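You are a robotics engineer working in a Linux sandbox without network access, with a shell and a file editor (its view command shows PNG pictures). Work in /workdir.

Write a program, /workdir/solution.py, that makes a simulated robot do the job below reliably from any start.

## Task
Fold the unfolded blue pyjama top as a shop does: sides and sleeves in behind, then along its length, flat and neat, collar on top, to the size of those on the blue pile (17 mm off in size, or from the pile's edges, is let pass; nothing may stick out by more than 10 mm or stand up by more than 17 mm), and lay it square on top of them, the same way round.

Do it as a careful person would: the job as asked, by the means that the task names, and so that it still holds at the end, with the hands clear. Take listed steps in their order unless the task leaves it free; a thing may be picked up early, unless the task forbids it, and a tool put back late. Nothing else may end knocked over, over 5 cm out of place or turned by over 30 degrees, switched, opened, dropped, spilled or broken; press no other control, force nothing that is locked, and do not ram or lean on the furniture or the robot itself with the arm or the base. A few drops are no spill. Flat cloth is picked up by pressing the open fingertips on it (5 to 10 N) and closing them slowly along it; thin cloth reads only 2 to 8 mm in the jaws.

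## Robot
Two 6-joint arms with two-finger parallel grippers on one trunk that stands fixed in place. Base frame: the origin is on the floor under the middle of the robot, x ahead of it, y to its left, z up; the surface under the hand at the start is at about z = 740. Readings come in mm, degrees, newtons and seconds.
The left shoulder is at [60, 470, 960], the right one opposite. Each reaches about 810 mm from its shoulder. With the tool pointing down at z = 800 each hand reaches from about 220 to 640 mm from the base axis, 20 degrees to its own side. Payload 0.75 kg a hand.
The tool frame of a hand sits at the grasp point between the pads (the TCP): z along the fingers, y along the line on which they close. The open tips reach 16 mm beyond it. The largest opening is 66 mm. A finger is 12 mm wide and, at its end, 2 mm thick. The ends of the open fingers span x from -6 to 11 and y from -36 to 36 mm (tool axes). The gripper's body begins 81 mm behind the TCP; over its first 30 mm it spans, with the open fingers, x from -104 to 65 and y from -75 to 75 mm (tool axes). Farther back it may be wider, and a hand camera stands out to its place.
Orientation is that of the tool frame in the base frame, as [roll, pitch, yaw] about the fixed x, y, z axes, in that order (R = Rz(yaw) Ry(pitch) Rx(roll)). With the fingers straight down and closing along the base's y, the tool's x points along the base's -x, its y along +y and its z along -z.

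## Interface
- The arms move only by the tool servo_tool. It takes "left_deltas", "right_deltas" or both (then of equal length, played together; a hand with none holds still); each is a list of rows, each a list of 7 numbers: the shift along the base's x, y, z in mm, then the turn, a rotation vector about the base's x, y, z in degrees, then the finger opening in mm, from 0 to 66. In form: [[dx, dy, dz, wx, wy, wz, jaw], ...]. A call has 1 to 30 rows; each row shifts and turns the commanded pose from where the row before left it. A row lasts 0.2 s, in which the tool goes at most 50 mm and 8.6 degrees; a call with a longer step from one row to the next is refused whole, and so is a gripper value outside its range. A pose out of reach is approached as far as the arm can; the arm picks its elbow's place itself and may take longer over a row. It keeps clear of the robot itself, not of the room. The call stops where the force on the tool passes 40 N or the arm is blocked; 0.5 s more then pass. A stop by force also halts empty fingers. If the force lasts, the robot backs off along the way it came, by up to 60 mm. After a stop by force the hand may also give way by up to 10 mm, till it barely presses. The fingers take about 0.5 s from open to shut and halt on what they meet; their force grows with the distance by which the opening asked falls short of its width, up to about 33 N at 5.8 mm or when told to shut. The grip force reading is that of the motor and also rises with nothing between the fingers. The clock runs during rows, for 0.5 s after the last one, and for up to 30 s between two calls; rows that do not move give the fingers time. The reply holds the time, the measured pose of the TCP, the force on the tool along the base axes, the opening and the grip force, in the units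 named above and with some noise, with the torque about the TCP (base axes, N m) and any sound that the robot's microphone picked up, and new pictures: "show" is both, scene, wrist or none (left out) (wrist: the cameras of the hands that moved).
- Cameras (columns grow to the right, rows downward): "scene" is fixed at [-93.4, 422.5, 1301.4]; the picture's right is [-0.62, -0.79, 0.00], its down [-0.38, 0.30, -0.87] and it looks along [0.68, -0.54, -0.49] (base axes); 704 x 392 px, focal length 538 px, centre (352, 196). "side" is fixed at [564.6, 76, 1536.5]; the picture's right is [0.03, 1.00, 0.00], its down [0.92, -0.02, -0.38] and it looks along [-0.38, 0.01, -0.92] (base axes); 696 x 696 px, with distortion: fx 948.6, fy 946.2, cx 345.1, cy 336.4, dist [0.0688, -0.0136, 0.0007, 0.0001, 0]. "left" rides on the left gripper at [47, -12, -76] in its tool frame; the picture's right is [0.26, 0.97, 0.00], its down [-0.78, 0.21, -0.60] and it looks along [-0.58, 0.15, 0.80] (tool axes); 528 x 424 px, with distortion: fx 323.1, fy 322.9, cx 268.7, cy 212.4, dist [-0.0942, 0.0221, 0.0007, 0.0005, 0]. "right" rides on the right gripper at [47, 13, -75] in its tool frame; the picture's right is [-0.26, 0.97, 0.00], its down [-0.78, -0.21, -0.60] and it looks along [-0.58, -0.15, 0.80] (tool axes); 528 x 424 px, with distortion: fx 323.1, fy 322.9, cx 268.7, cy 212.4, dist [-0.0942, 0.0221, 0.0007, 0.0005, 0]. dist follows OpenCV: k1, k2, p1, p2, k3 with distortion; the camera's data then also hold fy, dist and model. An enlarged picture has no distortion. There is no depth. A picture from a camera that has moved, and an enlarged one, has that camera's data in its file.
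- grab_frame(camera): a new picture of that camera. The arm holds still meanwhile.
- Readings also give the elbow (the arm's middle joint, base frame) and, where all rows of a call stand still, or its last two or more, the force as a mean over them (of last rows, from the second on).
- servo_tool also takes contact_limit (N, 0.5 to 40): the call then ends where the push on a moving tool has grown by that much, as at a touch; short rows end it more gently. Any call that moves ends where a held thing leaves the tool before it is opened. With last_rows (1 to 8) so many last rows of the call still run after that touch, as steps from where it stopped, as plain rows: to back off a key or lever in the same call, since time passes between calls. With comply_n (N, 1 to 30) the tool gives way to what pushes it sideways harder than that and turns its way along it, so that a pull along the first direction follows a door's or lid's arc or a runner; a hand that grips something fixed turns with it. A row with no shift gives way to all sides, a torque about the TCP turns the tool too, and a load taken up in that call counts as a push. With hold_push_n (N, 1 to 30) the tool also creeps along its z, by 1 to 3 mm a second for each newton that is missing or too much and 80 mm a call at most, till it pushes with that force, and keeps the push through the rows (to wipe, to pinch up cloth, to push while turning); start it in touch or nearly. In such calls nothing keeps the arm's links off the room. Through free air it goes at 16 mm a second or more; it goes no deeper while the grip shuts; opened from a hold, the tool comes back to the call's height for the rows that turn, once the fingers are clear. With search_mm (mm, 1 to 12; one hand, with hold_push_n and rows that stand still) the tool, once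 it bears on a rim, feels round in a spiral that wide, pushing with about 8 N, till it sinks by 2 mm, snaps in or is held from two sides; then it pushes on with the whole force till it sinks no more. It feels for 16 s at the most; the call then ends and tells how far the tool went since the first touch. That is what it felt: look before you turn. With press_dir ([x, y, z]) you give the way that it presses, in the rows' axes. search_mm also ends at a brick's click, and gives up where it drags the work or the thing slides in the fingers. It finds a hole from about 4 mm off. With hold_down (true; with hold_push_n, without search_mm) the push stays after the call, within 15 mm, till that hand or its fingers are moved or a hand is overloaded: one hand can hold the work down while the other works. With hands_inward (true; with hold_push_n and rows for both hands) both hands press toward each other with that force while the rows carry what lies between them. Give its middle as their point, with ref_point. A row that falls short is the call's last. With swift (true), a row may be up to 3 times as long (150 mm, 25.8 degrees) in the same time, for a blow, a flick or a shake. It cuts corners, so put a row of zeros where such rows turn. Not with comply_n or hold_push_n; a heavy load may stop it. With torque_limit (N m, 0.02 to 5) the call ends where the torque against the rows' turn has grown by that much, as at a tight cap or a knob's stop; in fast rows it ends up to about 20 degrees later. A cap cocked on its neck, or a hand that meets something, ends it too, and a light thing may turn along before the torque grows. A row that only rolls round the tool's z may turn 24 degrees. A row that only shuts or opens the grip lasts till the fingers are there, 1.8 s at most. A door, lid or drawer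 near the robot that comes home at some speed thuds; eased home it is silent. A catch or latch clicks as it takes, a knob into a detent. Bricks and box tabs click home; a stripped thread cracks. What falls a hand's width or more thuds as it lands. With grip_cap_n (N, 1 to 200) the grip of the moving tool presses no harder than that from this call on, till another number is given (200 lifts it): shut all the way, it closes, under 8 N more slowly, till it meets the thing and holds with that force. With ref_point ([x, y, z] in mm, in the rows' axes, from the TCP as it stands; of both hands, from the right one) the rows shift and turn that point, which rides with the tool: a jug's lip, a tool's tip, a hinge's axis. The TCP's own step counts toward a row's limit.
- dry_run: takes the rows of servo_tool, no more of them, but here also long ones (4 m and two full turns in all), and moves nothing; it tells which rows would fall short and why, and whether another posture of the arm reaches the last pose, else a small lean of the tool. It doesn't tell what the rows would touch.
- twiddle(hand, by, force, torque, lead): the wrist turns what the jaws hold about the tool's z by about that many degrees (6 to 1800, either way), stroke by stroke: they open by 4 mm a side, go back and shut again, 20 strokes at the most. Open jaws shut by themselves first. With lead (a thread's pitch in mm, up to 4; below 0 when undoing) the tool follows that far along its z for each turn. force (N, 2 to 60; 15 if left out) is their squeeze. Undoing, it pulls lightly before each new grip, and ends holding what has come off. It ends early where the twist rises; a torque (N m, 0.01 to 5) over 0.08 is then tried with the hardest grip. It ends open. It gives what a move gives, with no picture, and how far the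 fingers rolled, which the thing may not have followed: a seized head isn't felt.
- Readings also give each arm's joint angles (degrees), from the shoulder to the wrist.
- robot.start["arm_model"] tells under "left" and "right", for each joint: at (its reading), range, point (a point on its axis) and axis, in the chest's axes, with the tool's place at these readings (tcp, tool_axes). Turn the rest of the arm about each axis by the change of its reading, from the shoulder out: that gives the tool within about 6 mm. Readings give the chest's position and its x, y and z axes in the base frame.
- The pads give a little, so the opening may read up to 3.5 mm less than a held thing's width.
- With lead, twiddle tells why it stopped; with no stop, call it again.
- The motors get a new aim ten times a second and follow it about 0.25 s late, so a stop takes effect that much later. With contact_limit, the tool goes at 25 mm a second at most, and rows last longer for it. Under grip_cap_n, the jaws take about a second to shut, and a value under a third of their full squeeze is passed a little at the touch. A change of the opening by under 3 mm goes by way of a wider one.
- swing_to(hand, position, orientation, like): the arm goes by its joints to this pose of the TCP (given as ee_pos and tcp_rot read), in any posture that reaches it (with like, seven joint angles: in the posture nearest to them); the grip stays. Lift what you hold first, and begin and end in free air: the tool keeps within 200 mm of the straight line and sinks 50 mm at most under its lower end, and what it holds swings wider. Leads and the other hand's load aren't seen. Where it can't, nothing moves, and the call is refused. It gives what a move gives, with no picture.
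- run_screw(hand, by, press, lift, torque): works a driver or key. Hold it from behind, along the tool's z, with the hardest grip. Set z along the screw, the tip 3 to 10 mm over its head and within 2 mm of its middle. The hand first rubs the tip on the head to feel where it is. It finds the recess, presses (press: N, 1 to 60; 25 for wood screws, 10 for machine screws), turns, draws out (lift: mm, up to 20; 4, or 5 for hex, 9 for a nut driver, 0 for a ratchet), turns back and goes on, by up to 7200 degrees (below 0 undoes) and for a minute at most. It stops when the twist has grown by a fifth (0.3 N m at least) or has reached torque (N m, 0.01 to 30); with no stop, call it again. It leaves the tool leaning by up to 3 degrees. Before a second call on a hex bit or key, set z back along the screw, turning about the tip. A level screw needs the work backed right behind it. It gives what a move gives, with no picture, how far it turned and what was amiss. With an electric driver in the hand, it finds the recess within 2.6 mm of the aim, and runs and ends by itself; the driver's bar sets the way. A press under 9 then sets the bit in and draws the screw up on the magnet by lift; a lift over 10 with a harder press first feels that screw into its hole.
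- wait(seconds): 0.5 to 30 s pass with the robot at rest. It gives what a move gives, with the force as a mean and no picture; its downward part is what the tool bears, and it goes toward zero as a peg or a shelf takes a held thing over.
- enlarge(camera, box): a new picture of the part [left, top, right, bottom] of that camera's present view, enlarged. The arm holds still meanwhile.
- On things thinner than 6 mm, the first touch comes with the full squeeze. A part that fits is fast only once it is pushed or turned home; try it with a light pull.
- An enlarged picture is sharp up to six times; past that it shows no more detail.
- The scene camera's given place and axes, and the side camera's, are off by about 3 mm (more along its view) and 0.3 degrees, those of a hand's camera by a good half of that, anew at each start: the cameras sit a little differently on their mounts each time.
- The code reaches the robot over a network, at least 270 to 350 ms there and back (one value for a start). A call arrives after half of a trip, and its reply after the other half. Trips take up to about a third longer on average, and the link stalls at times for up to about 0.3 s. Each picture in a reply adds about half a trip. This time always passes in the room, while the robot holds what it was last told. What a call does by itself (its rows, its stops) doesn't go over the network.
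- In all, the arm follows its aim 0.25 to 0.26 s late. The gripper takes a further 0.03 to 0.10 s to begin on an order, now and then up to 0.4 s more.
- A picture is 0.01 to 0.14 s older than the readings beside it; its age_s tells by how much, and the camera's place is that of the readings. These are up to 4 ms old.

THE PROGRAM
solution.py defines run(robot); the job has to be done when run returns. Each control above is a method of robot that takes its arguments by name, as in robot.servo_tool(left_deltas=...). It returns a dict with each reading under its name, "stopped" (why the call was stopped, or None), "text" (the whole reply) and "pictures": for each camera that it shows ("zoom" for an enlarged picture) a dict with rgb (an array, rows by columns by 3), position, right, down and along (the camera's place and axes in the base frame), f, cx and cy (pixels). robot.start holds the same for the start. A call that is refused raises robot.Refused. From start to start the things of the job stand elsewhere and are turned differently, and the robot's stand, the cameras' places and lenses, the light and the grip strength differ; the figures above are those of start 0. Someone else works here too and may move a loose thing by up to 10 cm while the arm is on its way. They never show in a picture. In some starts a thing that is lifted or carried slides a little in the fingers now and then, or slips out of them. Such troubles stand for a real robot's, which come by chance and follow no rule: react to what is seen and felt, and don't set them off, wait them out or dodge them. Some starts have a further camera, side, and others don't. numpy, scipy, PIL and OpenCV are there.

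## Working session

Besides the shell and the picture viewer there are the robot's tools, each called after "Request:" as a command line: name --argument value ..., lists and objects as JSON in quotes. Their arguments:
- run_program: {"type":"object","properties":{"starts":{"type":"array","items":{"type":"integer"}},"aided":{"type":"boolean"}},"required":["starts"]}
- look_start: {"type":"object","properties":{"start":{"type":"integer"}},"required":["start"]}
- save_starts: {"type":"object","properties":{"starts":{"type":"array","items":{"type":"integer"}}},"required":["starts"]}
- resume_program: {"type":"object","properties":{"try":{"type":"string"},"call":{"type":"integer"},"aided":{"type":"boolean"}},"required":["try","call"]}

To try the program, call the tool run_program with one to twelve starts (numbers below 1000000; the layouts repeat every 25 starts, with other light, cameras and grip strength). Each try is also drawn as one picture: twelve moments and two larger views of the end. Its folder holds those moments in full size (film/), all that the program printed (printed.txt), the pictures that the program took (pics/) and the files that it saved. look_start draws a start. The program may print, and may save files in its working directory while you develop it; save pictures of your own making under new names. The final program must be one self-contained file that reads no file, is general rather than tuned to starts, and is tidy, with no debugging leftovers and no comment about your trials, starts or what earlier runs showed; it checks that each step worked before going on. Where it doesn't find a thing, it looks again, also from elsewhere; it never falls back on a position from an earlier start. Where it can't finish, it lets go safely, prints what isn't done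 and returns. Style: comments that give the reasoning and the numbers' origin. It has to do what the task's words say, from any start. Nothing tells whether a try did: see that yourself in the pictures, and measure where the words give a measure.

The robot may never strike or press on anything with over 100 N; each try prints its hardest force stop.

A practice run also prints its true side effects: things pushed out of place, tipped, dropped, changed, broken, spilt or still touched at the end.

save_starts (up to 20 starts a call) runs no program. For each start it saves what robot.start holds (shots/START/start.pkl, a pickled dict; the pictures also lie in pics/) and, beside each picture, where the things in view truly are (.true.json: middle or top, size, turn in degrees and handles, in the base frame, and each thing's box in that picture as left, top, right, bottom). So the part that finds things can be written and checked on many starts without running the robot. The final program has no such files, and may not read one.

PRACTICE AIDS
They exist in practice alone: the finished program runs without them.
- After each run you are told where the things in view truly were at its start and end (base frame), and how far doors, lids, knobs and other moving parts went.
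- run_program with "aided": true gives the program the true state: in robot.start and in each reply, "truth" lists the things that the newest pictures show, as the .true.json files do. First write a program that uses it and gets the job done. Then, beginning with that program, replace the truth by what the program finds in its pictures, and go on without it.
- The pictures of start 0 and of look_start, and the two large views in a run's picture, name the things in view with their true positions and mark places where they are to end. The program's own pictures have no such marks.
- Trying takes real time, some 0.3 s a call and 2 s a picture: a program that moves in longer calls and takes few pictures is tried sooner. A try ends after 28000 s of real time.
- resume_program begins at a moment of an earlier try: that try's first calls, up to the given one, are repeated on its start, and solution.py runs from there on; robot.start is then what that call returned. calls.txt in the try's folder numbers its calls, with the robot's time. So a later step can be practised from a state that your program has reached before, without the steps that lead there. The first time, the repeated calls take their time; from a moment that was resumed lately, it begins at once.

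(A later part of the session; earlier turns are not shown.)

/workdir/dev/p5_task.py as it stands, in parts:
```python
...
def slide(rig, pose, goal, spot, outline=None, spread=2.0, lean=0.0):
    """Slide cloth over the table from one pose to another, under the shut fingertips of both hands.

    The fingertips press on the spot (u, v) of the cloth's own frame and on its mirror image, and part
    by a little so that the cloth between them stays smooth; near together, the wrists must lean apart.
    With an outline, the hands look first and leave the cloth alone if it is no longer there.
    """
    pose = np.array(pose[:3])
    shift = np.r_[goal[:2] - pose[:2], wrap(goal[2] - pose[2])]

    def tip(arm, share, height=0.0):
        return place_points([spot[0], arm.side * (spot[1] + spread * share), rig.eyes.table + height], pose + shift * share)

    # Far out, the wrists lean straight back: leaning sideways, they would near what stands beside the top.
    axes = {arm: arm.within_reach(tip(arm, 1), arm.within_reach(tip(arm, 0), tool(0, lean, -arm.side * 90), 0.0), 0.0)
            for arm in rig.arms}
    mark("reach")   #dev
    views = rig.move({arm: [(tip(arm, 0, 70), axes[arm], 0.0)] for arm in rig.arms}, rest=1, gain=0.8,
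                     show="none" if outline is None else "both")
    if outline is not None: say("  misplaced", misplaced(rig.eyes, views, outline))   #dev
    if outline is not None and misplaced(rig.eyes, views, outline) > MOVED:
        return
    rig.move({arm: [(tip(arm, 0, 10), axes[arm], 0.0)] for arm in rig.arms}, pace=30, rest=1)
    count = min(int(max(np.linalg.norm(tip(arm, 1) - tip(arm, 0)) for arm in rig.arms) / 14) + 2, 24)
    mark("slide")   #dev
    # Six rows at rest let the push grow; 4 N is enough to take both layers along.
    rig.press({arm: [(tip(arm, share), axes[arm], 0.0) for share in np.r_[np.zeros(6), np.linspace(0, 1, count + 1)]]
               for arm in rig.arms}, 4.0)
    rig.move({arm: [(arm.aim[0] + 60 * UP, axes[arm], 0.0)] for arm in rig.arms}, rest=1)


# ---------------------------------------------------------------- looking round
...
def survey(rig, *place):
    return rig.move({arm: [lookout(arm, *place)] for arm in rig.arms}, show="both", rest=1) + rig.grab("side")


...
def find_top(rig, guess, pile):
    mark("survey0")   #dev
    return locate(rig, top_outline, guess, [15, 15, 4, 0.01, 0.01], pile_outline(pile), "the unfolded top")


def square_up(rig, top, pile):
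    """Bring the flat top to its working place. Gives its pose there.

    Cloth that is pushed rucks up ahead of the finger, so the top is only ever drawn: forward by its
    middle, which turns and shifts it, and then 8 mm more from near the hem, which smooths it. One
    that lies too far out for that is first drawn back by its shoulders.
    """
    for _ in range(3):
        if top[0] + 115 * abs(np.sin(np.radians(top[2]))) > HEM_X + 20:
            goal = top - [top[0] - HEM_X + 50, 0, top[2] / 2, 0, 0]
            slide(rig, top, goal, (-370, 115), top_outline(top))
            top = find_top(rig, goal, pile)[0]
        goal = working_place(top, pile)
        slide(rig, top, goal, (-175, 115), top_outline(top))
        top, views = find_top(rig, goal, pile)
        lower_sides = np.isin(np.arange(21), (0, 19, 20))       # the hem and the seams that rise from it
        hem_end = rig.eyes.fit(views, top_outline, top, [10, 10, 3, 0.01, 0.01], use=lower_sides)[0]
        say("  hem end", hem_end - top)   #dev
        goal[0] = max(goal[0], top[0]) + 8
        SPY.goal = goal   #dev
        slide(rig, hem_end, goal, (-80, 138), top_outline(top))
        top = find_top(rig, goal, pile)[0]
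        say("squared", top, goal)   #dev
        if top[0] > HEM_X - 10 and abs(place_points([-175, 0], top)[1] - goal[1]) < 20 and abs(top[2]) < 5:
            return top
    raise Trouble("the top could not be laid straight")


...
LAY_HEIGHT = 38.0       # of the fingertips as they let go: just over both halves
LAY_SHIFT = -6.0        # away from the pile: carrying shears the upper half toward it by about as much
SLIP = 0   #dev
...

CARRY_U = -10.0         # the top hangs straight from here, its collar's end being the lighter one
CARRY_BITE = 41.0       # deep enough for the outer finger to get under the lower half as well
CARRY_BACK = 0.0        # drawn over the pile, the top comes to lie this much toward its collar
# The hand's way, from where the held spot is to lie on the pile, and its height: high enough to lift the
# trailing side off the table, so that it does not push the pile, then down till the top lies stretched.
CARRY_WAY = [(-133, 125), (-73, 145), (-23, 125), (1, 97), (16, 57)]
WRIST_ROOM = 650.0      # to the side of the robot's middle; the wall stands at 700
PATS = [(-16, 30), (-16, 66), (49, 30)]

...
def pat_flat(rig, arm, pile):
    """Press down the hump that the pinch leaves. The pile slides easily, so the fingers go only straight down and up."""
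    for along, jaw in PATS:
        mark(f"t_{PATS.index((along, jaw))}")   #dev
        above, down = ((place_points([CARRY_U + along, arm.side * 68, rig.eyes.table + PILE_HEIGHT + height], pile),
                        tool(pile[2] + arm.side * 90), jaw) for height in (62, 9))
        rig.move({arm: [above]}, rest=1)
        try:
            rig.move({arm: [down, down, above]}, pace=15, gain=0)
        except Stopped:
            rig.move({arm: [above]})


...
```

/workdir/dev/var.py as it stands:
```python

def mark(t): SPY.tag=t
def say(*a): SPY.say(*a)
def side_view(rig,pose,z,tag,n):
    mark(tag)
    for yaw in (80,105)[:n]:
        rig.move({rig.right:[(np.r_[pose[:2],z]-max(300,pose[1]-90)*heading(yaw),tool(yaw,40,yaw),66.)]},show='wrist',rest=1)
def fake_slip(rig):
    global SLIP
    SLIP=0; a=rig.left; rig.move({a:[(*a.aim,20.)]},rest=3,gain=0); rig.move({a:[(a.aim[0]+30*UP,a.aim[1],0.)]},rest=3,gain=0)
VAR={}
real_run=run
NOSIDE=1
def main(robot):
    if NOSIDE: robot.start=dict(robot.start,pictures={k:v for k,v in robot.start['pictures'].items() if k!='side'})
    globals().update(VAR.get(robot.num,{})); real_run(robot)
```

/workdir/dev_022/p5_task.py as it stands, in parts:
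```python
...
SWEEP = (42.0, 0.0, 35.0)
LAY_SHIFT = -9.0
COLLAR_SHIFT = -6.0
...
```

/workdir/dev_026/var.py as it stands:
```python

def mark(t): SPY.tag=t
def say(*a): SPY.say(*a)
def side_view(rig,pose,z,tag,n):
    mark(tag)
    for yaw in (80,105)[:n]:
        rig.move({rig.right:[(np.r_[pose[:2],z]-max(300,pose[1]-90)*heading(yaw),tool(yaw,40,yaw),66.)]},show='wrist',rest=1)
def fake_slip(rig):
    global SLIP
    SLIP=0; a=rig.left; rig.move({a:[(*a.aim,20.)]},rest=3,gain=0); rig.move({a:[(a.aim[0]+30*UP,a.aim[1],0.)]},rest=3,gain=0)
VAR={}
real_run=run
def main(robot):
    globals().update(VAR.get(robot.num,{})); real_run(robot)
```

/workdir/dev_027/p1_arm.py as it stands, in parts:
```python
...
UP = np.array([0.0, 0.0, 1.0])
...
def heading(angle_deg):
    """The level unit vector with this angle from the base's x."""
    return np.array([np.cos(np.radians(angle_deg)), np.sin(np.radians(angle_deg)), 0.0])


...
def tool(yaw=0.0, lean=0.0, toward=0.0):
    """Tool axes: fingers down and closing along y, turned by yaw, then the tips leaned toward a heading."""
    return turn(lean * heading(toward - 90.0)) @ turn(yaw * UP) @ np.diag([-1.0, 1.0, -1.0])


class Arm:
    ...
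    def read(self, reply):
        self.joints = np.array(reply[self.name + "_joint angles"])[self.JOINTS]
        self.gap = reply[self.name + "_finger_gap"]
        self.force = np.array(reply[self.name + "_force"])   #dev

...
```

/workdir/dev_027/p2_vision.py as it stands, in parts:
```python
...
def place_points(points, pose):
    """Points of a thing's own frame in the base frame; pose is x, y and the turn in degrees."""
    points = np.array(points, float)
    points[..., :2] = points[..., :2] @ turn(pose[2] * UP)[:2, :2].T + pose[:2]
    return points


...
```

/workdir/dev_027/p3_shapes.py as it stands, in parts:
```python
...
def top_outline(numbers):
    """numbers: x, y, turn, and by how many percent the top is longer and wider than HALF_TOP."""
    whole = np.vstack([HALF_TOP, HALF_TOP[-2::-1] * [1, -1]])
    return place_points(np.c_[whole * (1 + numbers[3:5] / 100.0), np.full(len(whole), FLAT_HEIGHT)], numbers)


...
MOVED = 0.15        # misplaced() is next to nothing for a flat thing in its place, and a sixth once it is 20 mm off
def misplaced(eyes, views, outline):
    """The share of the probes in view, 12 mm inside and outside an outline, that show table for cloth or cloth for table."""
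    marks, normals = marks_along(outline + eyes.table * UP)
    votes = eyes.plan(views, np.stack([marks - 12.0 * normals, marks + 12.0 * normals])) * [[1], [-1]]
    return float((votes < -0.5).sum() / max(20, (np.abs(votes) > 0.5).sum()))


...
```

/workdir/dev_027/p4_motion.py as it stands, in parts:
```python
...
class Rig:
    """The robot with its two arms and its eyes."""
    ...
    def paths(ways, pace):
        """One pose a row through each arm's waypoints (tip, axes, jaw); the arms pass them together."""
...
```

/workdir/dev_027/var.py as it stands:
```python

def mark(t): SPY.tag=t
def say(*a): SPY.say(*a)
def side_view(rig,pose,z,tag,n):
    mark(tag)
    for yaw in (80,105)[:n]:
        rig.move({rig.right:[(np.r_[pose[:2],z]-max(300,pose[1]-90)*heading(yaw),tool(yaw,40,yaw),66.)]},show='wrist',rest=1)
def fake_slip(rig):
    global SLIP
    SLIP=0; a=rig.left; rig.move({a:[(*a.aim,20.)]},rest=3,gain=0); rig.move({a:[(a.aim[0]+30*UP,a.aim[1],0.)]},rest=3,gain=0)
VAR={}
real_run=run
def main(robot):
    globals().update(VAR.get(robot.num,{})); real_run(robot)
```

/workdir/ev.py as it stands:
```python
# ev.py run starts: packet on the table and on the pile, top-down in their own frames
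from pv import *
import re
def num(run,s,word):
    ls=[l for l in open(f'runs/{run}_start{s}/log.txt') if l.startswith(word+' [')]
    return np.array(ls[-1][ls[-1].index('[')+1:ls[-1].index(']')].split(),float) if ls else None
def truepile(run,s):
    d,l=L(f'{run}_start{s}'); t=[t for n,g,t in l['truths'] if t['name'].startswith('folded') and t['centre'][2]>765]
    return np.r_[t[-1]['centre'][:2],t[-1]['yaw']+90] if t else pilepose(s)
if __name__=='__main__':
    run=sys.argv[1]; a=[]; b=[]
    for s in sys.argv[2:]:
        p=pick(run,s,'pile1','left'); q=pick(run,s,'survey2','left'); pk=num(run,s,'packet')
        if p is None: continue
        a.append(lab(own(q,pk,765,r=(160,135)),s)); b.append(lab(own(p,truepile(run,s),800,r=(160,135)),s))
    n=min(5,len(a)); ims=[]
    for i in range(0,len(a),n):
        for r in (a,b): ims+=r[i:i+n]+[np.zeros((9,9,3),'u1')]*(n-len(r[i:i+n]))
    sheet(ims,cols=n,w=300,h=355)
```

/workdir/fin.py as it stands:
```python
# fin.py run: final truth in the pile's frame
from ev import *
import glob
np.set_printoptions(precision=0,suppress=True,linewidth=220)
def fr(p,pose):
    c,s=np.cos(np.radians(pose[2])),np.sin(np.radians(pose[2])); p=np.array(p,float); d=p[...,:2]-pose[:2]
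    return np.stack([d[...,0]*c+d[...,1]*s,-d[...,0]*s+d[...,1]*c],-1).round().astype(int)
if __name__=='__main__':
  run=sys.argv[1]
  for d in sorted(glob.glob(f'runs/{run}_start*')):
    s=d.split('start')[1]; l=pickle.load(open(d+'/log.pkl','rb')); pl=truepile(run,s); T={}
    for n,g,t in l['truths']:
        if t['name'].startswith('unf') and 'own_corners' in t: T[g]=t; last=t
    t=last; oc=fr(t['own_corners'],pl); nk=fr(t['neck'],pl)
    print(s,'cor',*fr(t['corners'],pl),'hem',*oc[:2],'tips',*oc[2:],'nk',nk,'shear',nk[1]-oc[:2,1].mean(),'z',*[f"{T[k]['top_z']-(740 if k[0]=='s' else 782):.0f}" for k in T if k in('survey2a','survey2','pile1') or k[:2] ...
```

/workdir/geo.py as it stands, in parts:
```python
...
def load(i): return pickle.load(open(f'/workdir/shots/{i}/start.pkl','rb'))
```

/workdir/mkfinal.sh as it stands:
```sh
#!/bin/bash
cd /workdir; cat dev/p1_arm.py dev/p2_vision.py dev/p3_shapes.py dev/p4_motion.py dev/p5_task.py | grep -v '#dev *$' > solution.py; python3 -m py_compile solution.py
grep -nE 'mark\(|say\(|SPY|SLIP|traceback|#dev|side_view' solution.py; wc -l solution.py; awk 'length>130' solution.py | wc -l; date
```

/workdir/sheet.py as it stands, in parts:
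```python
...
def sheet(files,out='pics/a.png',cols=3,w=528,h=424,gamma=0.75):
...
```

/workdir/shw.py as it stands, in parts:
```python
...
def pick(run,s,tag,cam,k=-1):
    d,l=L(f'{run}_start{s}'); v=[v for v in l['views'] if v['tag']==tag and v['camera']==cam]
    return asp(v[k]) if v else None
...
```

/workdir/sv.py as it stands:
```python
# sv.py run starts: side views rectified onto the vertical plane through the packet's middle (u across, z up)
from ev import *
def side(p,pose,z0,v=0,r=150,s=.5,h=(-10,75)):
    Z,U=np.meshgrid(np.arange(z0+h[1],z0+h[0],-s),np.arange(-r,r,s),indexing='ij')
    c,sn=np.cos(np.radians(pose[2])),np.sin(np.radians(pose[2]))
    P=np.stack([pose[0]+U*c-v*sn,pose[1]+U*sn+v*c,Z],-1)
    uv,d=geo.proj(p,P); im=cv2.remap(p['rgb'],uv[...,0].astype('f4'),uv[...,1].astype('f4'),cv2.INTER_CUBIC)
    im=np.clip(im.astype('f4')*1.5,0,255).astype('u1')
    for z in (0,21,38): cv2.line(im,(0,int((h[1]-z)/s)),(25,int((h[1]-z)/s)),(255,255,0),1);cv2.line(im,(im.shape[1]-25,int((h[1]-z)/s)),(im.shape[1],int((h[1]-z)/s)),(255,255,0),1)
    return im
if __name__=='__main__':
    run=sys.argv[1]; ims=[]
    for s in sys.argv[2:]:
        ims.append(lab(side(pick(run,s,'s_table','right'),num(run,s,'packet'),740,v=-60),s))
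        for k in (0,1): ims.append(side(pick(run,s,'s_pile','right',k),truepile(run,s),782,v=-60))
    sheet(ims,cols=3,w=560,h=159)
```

```bash
cd /workdir && cat > t_strip.py <<'E'
from fin import *
run=sys.argv[1]; ims=[]
for s in sys.argv[2:]:
    d,l=L(f'{run}_start{s}'); st=num(run,s,'strip')
    t=[t for n,g,t in l['truths'] if t['name'].startswith('unf') and 'own_corners' in t and g=='survey1'][-1]
    pose=np.r_[st[0]-215,st[1],st[2]]; im=np.ascontiguousarray(own(pick(run,s,'survey1','left'),pose,750,r=(250,130)))
    for q in fr(t['own_corners'],pose): cv2.circle(im,(int((130-q[1])*2),int((250-q[0])*2)),6,(255,0,0),2)
    print(s,fr(t['own_corners'],st).tolist(),np.array(t['own_corners'])[:,2],st)
    ims.append(lab(im,s))
sheet(ims,cols=len(ims),w=380,h=731)
E
python3 t_strip.py 028 725 729 731 741
```

```text
725 [[-21, 81], [-17, -76], [-360, 50], [-372, -50]] [754. 751. 754. 751.] [713. -29.  -1.  97.  86.  91.  74.  84.  91.]
729 [[-15, 77], [-11, -79], [-349, 40], [-362, -56]] [752. 748. 759. 754.] [714. -48.  -0.  87.  82.  91.  92.  86.  91.]
731 [[-18, 84], [-15, -69], [-364, 53], [-368, -47]] [753. 751. 750. 752.] [711. -53.  -1.  87.  84.  89.  84.  89.  93.]
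741 [[-19, 91], [-15, -66], [-369, 44], [-366, -52]] [754. 749. 748. 752.] [713. -30.  -2.  95.  86.  91.  77.  86.  93.]
```

View /workdir/pics/a.png

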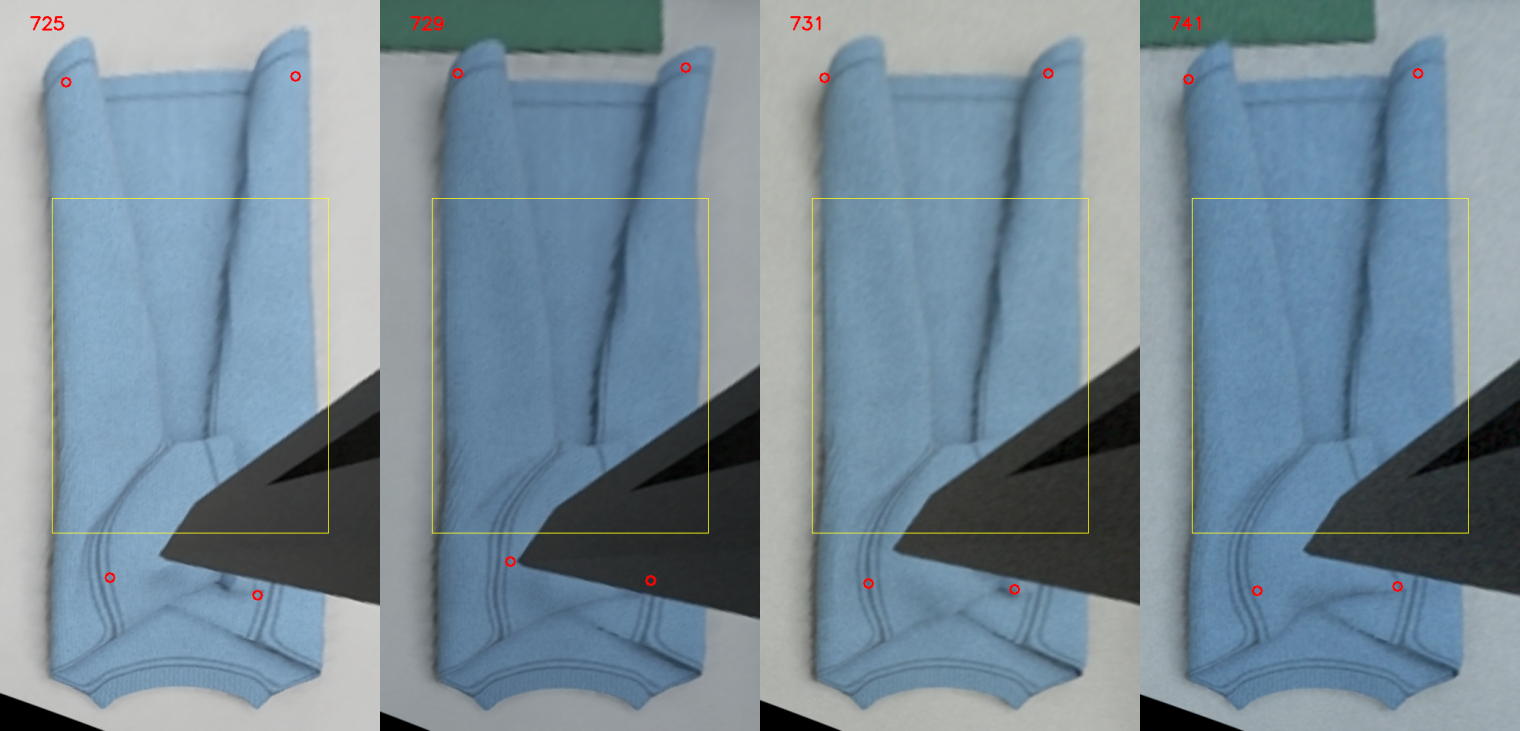

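```bash
cd /workdir && cat sv3.py && python3 sv3.py 028 726 747 730 741 740 725 2>&1 | tail -3
```

```text
from sv import *
run=sys.argv[1]; ims=[]
for s in sys.argv[2:]:
    d,l=L(f'{run}_start{s}'); vs=[v for v in l['views'] if v['camera']=='right' and v['tag']=='s_pile']
    T={g:t['top_z'] for n,g,t in l['truths'] if t['name'].startswith('unf') and 'top_z' in t}
    for v in vs[-1:]: ims.append(lab(side(asp(v),truepile(run,s),782,v=-60,h=(-10,95)),f"{s} {T.get('pile3')}"))
sheet(ims,cols=3,w=500,h=176)
```

View /workdir/pics/a.png

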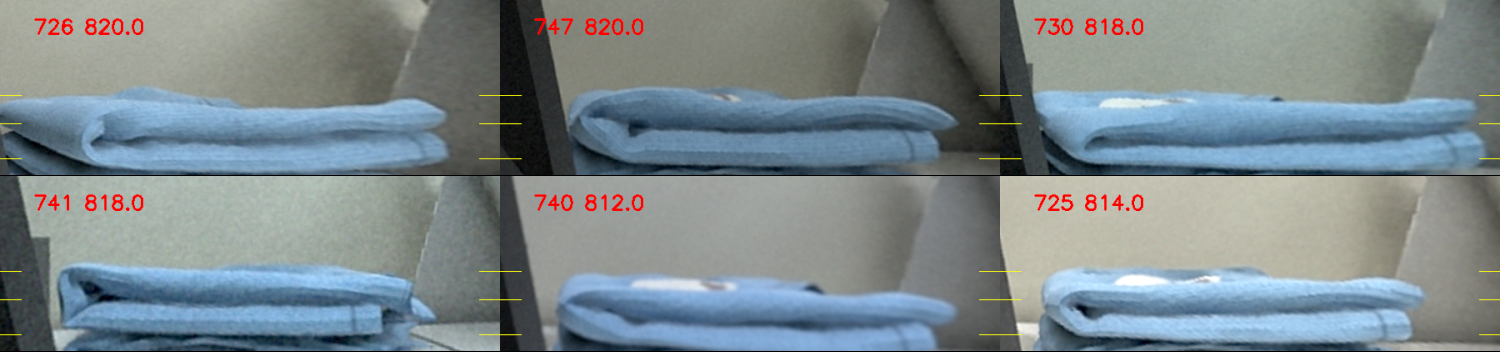

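```bash
cd /workdir && d=$(ls -d runs/020_start* | head -1); sed -n '/^def treat/,/^def main/p' $d/solution.py | cut -c1-220 | head -50; grep -n "TREAT" $d/solution.py | cut -c1-200 | head -20; python3 - <<'E'
import glob,pickle
for run in ('020','021','022'):
  for d in sorted(glob.glob(f'runs/{run}_start*')):
    l=pickle.load(open(d+'/log.pkl','rb')); T={}
    for n,g,t in l['truths']:
        if t['name'].startswith('unf') and 'top_z' in t and (g[:2]=='t_' or g in('pile1','pile3')): T[g]=t['top_z']-782
    print(d[5:],' '.join(f'{k}:{v:.0f}' for k,v in T.items()))
E
```

```text
def treat(rig,arm,pile):
    Z=rig.eyes.table+42
    T=dict(p=[(-10,68,70),(-10,68,9),(-10,68,9),(-10,68,60)],
           s=[(0,68,60),(0,68,22),(-75,68,22),(-80,68,60)],
           c=[(-25,68,60),(-25,68,22),(55,68,22),(60,68,60)],
           o=[(-10,30,60),(-10,30,24),(-10,95,24),(-10,100,60)],
           i=[(-10,80,60),(-10,80,26),(-10,10,26),(-10,5,60)])
    for k in TREAT:
        mark('t_'+k); R=tool(pile[2]+(90 if k in 'poi' else 0)); jaw=30. if k in 'poi' else 15.
        w=[(place_points([u,v,Z+z],pile),R,jaw) for u,v,z in T[k]]
        rig.move({arm:w[:1]},rest=1); rig.move({arm:w[1:]},pace=15,gain=0,rest=1)
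        rig.grab('right')
    mark('pile3'); look_down_on(rig,arm,pile)
VAR={525:dict(TREAT='pso'),
 526:dict(TREAT='osc',END_LEAN=38),
 527:dict(TREAT='sci',END_Z=54),
 528:dict(TREAT='ipc',CARRY_BITE=30),
 530:dict(TREAT='cso',CARRY_BITE=30,LAY_SHIFT=-10),
 531:dict(TREAT='pio',END_Z=78),
 533:dict(TREAT='oip',END_LEAN=38,END_Z=56),
 534:dict(TREAT='spc',CARRY_LEAN=(24,12,22)),
 536:dict(TREAT='ics',CARRY_U=-12,CARRY_BACK=4),
 538:dict(TREAT='cop',CARRY_U=28,CARRY_BACK=25),
 540:dict(TREAT='poc',CARRY_BITE=26,LAY_SHIFT=-3),
 542:dict(TREAT='soi',CARRY_LEAN=(24,12,22),CARRY_BITE=42),
}
def main(robot):
677:TREAT = ""
906:    for k in TREAT:
912:VAR={525:dict(TREAT='pso'),
913: 526:dict(TREAT='osc',END_LEAN=38),
914: 527:dict(TREAT='sci',END_Z=54),
915: 528:dict(TREAT='ipc',CARRY_BITE=30),
916: 530:dict(TREAT='cso',CARRY_BITE=30,LAY_SHIFT=-10),
917: 531:dict(TREAT='pio',END_Z=78),
918: 533:dict(TREAT='oip',END_LEAN=38,END_Z=56),
919: 534:dict(TREAT='spc',CARRY_LEAN=(24,12,22)),
920: 536:dict(TREAT='ics',CARRY_U=-12,CARRY_BACK=4),
921: 538:dict(TREAT='cop',CARRY_U=28,CARRY_BACK=25),
922: 540:dict(TREAT='poc',CARRY_BITE=26,LAY_SHIFT=-3),
923: 542:dict(TREAT='soi',CARRY_LEAN=(24,12,22),CARRY_BITE=42),
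020_start525 pile1:47 t_p:38 t_s:37 t_o:38 pile3:38
020_start526 pile1:38 t_o:35 t_s:34 t_c:34 pile3:34
020_start527 pile1:39 t_s:39 t_c:35 t_i:37 pile3:37
020_start528 pile1:37 t_i:36 t_p:34 t_c:33 pile3:33
020_start530 pile1:37 t_c:41 t_s:41 t_o:41 pile3:41
020_start531 pile1:46 t_p:42 t_i:42 t_o:40 pile3:40
020_start533 pile1:45 t_o:37 t_i:38 t_p:35 pile3:35
020_start534 pile1:51 t_s:38 t_p:37 t_c:51 pile3:51
020_start536 pile1:43 t_i:37 t_c:43 t_s:39 pile3:39
020_start538 pile1:53 t_c:48 t_o:48 t_p:47 pile3:47
020_start540 pile1:41 t_p:34 t_o:34 t_c:35 pile3:35
020_start542 pile1:49 t_s:41 t_o:38 t_i:38 pile3:38
021_start550 
021_start551 
021_start552 pile1:45 t_0:40 t_1:39 t_2:39 t_3:39 pile3:39
021_start553 pile1:47 t_0:40 t_1:37 t_2:37 t_3:37 pile3:37
021_start555 pile1:332 t_0:77 t_1:73 t_2:71 t_3:70 pile3:70
021_start556 
021_start558 pile1:41 t_0:34 t_1:34 t_2:34 t_3:34 pile3:34
021_start561 
021_start563 
021_start566 pile1:40 t_0:38 t_1:36 t_2:36 t_3:36 pile3:36
021_start569 
021_start573 
022_start575 pile1:40 t_0:34 t_1:33 pile3:33
022_start576 pile1:44 t_0:38 t_1:36 pile3:36
022_start577 pile1:41 t_0:39 t_1:39 pile3:39
022_start578 pile1:44 t_0:35 t_1:35 pile3:35
022_start579 pile1:45 t_0:37 t_1:36 pile3:36
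022_start580 pile1:39 t_0:32 t_1:32 pile3:32
022_start582 pile1:50 t_0:45 t_1:42 pile3:42
022_start583 pile1:49 t_0:40 t_1:37 pile3:37
022_start585 pile1:45 t_0:35 t_1:35 pile3:35
022_start589 pile1:42 t_0:33 t_1:32 pile3:32
022_start594 pile1:47 t_0:43 t_1:42 pile3:42
022_start599 pile1:46 t_0:38 t_1:39 pile3:39
```

```bash
cd /workdir && python3 - <<'E'
p='dev/p5_task.py'; s=open(p).read()
def rep(a,b):
    global s
    assert s.count(a)==1,(s.count(a),a); s=s.replace(a,b)
rep("CARRY_U = -10.0 ","CARRY_U = -4.0  ")
rep("CARRY_BACK = 0.0 ","CARRY_BACK = 3.0 ")
rep("LAY_SHIFT = -6.0 ","LAY_SHIFT = -9.0 ")
rep("(1, 97), (16, 57)]","(0, 97), (14, 57)]")
rep("PATS = [(-16, 30), (-16, 66), (49, 30)]","PATS = [(-20, 68, 30), (-20, 68, 66), (50, 68, 30), (55, -68, 30), (-15, -68, 50), (-80, -68, 25), (-80, 68, 25)]")
rep('''    for along, jaw in PATS:
        mark(f"t_{PATS.index((along, jaw))}")   #dev''','''    for along, across, jaw in PATS:
        mark(f"t_{PATS.index((along, across, jaw))}")   #dev''')
rep("place_points([CARRY_U + along, arm.side * 68, rig.eyes.table","place_points([along, arm.side * across, rig.eyes.table")
rep('''    With an outline, the hands look first and leave the cloth alone if it is no longer there.
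''','''    With an outline, the hands look first; if the cloth is no longer there, they leave it alone and give False.
''')
rep('''misplaced(rig.eyes, views, outline) > MOVED:
        return
''','''misplaced(rig.eyes, views, outline) > MOVED:
        return False
''')
rep('''    rig.move({arm: [(arm.aim[0] + 60 * UP, axes[arm], 0.0)] for arm in rig.arms}, rest=1)
''','''    rig.move({arm: [(arm.aim[0] + 60 * UP, axes[arm], 0.0)] for arm in rig.arms}, rest=1)
    return True
''')
rep('''    for _ in range(3):
        if top[0] + 115''','''    for _ in range(4):
        if top[0] + 115''')
rep('''        slide(rig, top, goal, (-175, 115), top_outline(top))
        top, views = find_top(rig, goal, pile)
''','''        slid = slide(rig, top, goal, (-175, 115), top_outline(top))
        top, views = find_top(rig, goal, pile)
        if not slid:
            continue
''')
open(p,'w').write(s)
p='dev/var.py'; s=open(p).read()
s=s[:s.index('VAR={}')]+'''
def after(name,action,nth=1):
    f=globals()[name]; n=[0]
    def g(rig,*a,**k):
        r=f(rig,*a,**k); n[0]+=1
        if n[0]==nth: say('INJECT after',name); action(rig,r,*a); say('INJECT done')
        return r
    globals()[name]=g
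def shove(d,spot,**kw):
    def act(rig,pose,*a):
        slide(rig,pose,np.array(pose[:3])+d,spot,**kw); survey(rig)
    return act
def shove_pile(d):
    def act(rig,pile,*a):
        arm=rig.left; R=tool(pile[2]); p=place_points([0,-135,rig.eyes.table+12],pile)
        rig.move({arm:[(p+90*UP,R,66.)]},rest=1); R=tool(pile[2]+90)
        rig.move({arm:[(p+90*UP,R,66.),(p,R,66.)]},pace=25,rest=1); rig.move({arm:[(p+heading(pile[2]+90)*(40+d),R,66.)]},pace=8,rest=1)
        rig.move({arm:[(p+heading(pile[2]+90)*(20+d),R,66.),(p+heading(pile[2]+90)*(20+d)+150*UP,R,66.)]},pace=25)
    return act
def drop_in(tag,share,nth=1):
    """the jaws open part-way through the nth move with this tag"""
    real=Rig.move; n=[0]
    def move(rig,ways,pace=42.,**kw):
        if SPY.tag==tag:
            n[0]+=1
            if n[0]==nth:
                say('INJECT drop',tag); paths=rig.paths(ways,pace); k=int(len(next(iter(paths.values())))*share); arm=next(iter(ways))
                real(rig,{a:p[:k] for a,p in paths.items()},pace=pace); real(rig,{arm:[(*arm.aim,25.)]},rest=3,gain=0)
                real(rig,{a:[(*q[:2],25. if a is arm else q[2]) for q in p[k:]] for a,p in paths.items()},pace=pace)
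                return real(rig,{a:p[-1:] for a,p in paths.items()},pace=pace,**dict(kw,rest=4))
        return real(rig,ways,pace=pace,**kw)
    Rig.move=move
INJ=dict(top0=lambda:after('calibrate',shove([45,-75,-8],(-175,115))),
         top0b=lambda:after('calibrate',shove([90,-20,8],(-175,115))),
         top1=lambda:after('square_up',shove([10,-75,5],(-175,115))),
         strip=lambda:after('fold_sides',shove([10,70,4],(-200,62),lean=17)),
         stripb=lambda:after('fold_sides',shove([40,-70,-6],(-170,62),lean=17)),
         packet=lambda:after('fold_lengthwise',shove([20,-80,8],(0,62),lean=17)),
         pile=lambda:after('find_pile',shove_pile(50),2),
         sleeve=lambda:drop_in('over',.45), sleeve2=lambda:drop_in('over',.7,3),
         bring=lambda:drop_in('bring',.5))
VAR={}
DO={}
real_run=run
NOSIDE=0
def main(robot):
    globals().update(VAR.get(robot.num,{}))
    if NOSIDE: robot.start=dict(robot.start,pictures={k:v for k,v in robot.start['pictures'].items() if k!='side'})
    if robot.num in DO: INJ[DO[robot.num]]()
    real_run(robot)
DO={750:'top0',751:'top0b',752:'top1',753:'strip',754:'stripb',755:'packet',756:'pile',757:'sleeve',758:'sleeve2',759:'bring'}
'''
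open(p,'w').write(s)
E
./mk.sh p5_task var && for s in 750 752 755 756 757 759 760; do python3 fake.py $s 2>&1 | tail -4 | cut -c1-200; done
```

```text
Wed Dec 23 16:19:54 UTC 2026
Not done: laying the top square on the pile (the top does not lie neatly on the pile).
750 [641.0, 520.0]
   press (30, 'l', (372, 232, 764), (-128, 28, -81)) 
   close (31, 'l', (372, 227, 764), (-128, 28, -81)) 
   lay3 (27, 'l', (364, 479, 813), (-128, 28, -81)) 
   open3 (22, 'l', (372, 495, 818), (-128, 28, -81))
   reach (31, 'l', (564, 155, 847), (-22, 75, -81)) 
   down (27, 'l', (375, 228, 761), (-128, 28, -81)) 
   press (27, 'l', (375, 228, 761), (-128, 28, -81)) 
   close (28, 'l', (375, 223, 761), (-128, 28, -81))
Not done: laying the top square on the pile (the top does not lie neatly on the pile).
756 [641.0, 420.0]
757 [591.0, 470.0] 
   down (29, 'l', (373, 230, 762), (-128, 28, -81)) 
   press (29, 'l', (373, 230, 762), (-128, 28, -81)) 
   close (30, 'l', (373, 225, 762), (-128, 28, -81))
   hover (34, 'l', (387, 220, 792), (-128, 28, -81)) 
   down (20, 'l', (386, 236, 758), (-128, 28, -81)) 
   press (20, 'l', (386, 236, 758), (-128, 28, -81)) 
   close (20, 'l', (386, 231, 758), (-128, 28, -81))
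Not done: laying the top square on the pile (the top does not lie neatly on the pile).
760 [591.0, 470.0] 
   down (31, 'l', (383, 210, 759), (-128, 28, -81)) 
   press (31, 'l', (383, 210, 759), (-128, 28, -81))
```

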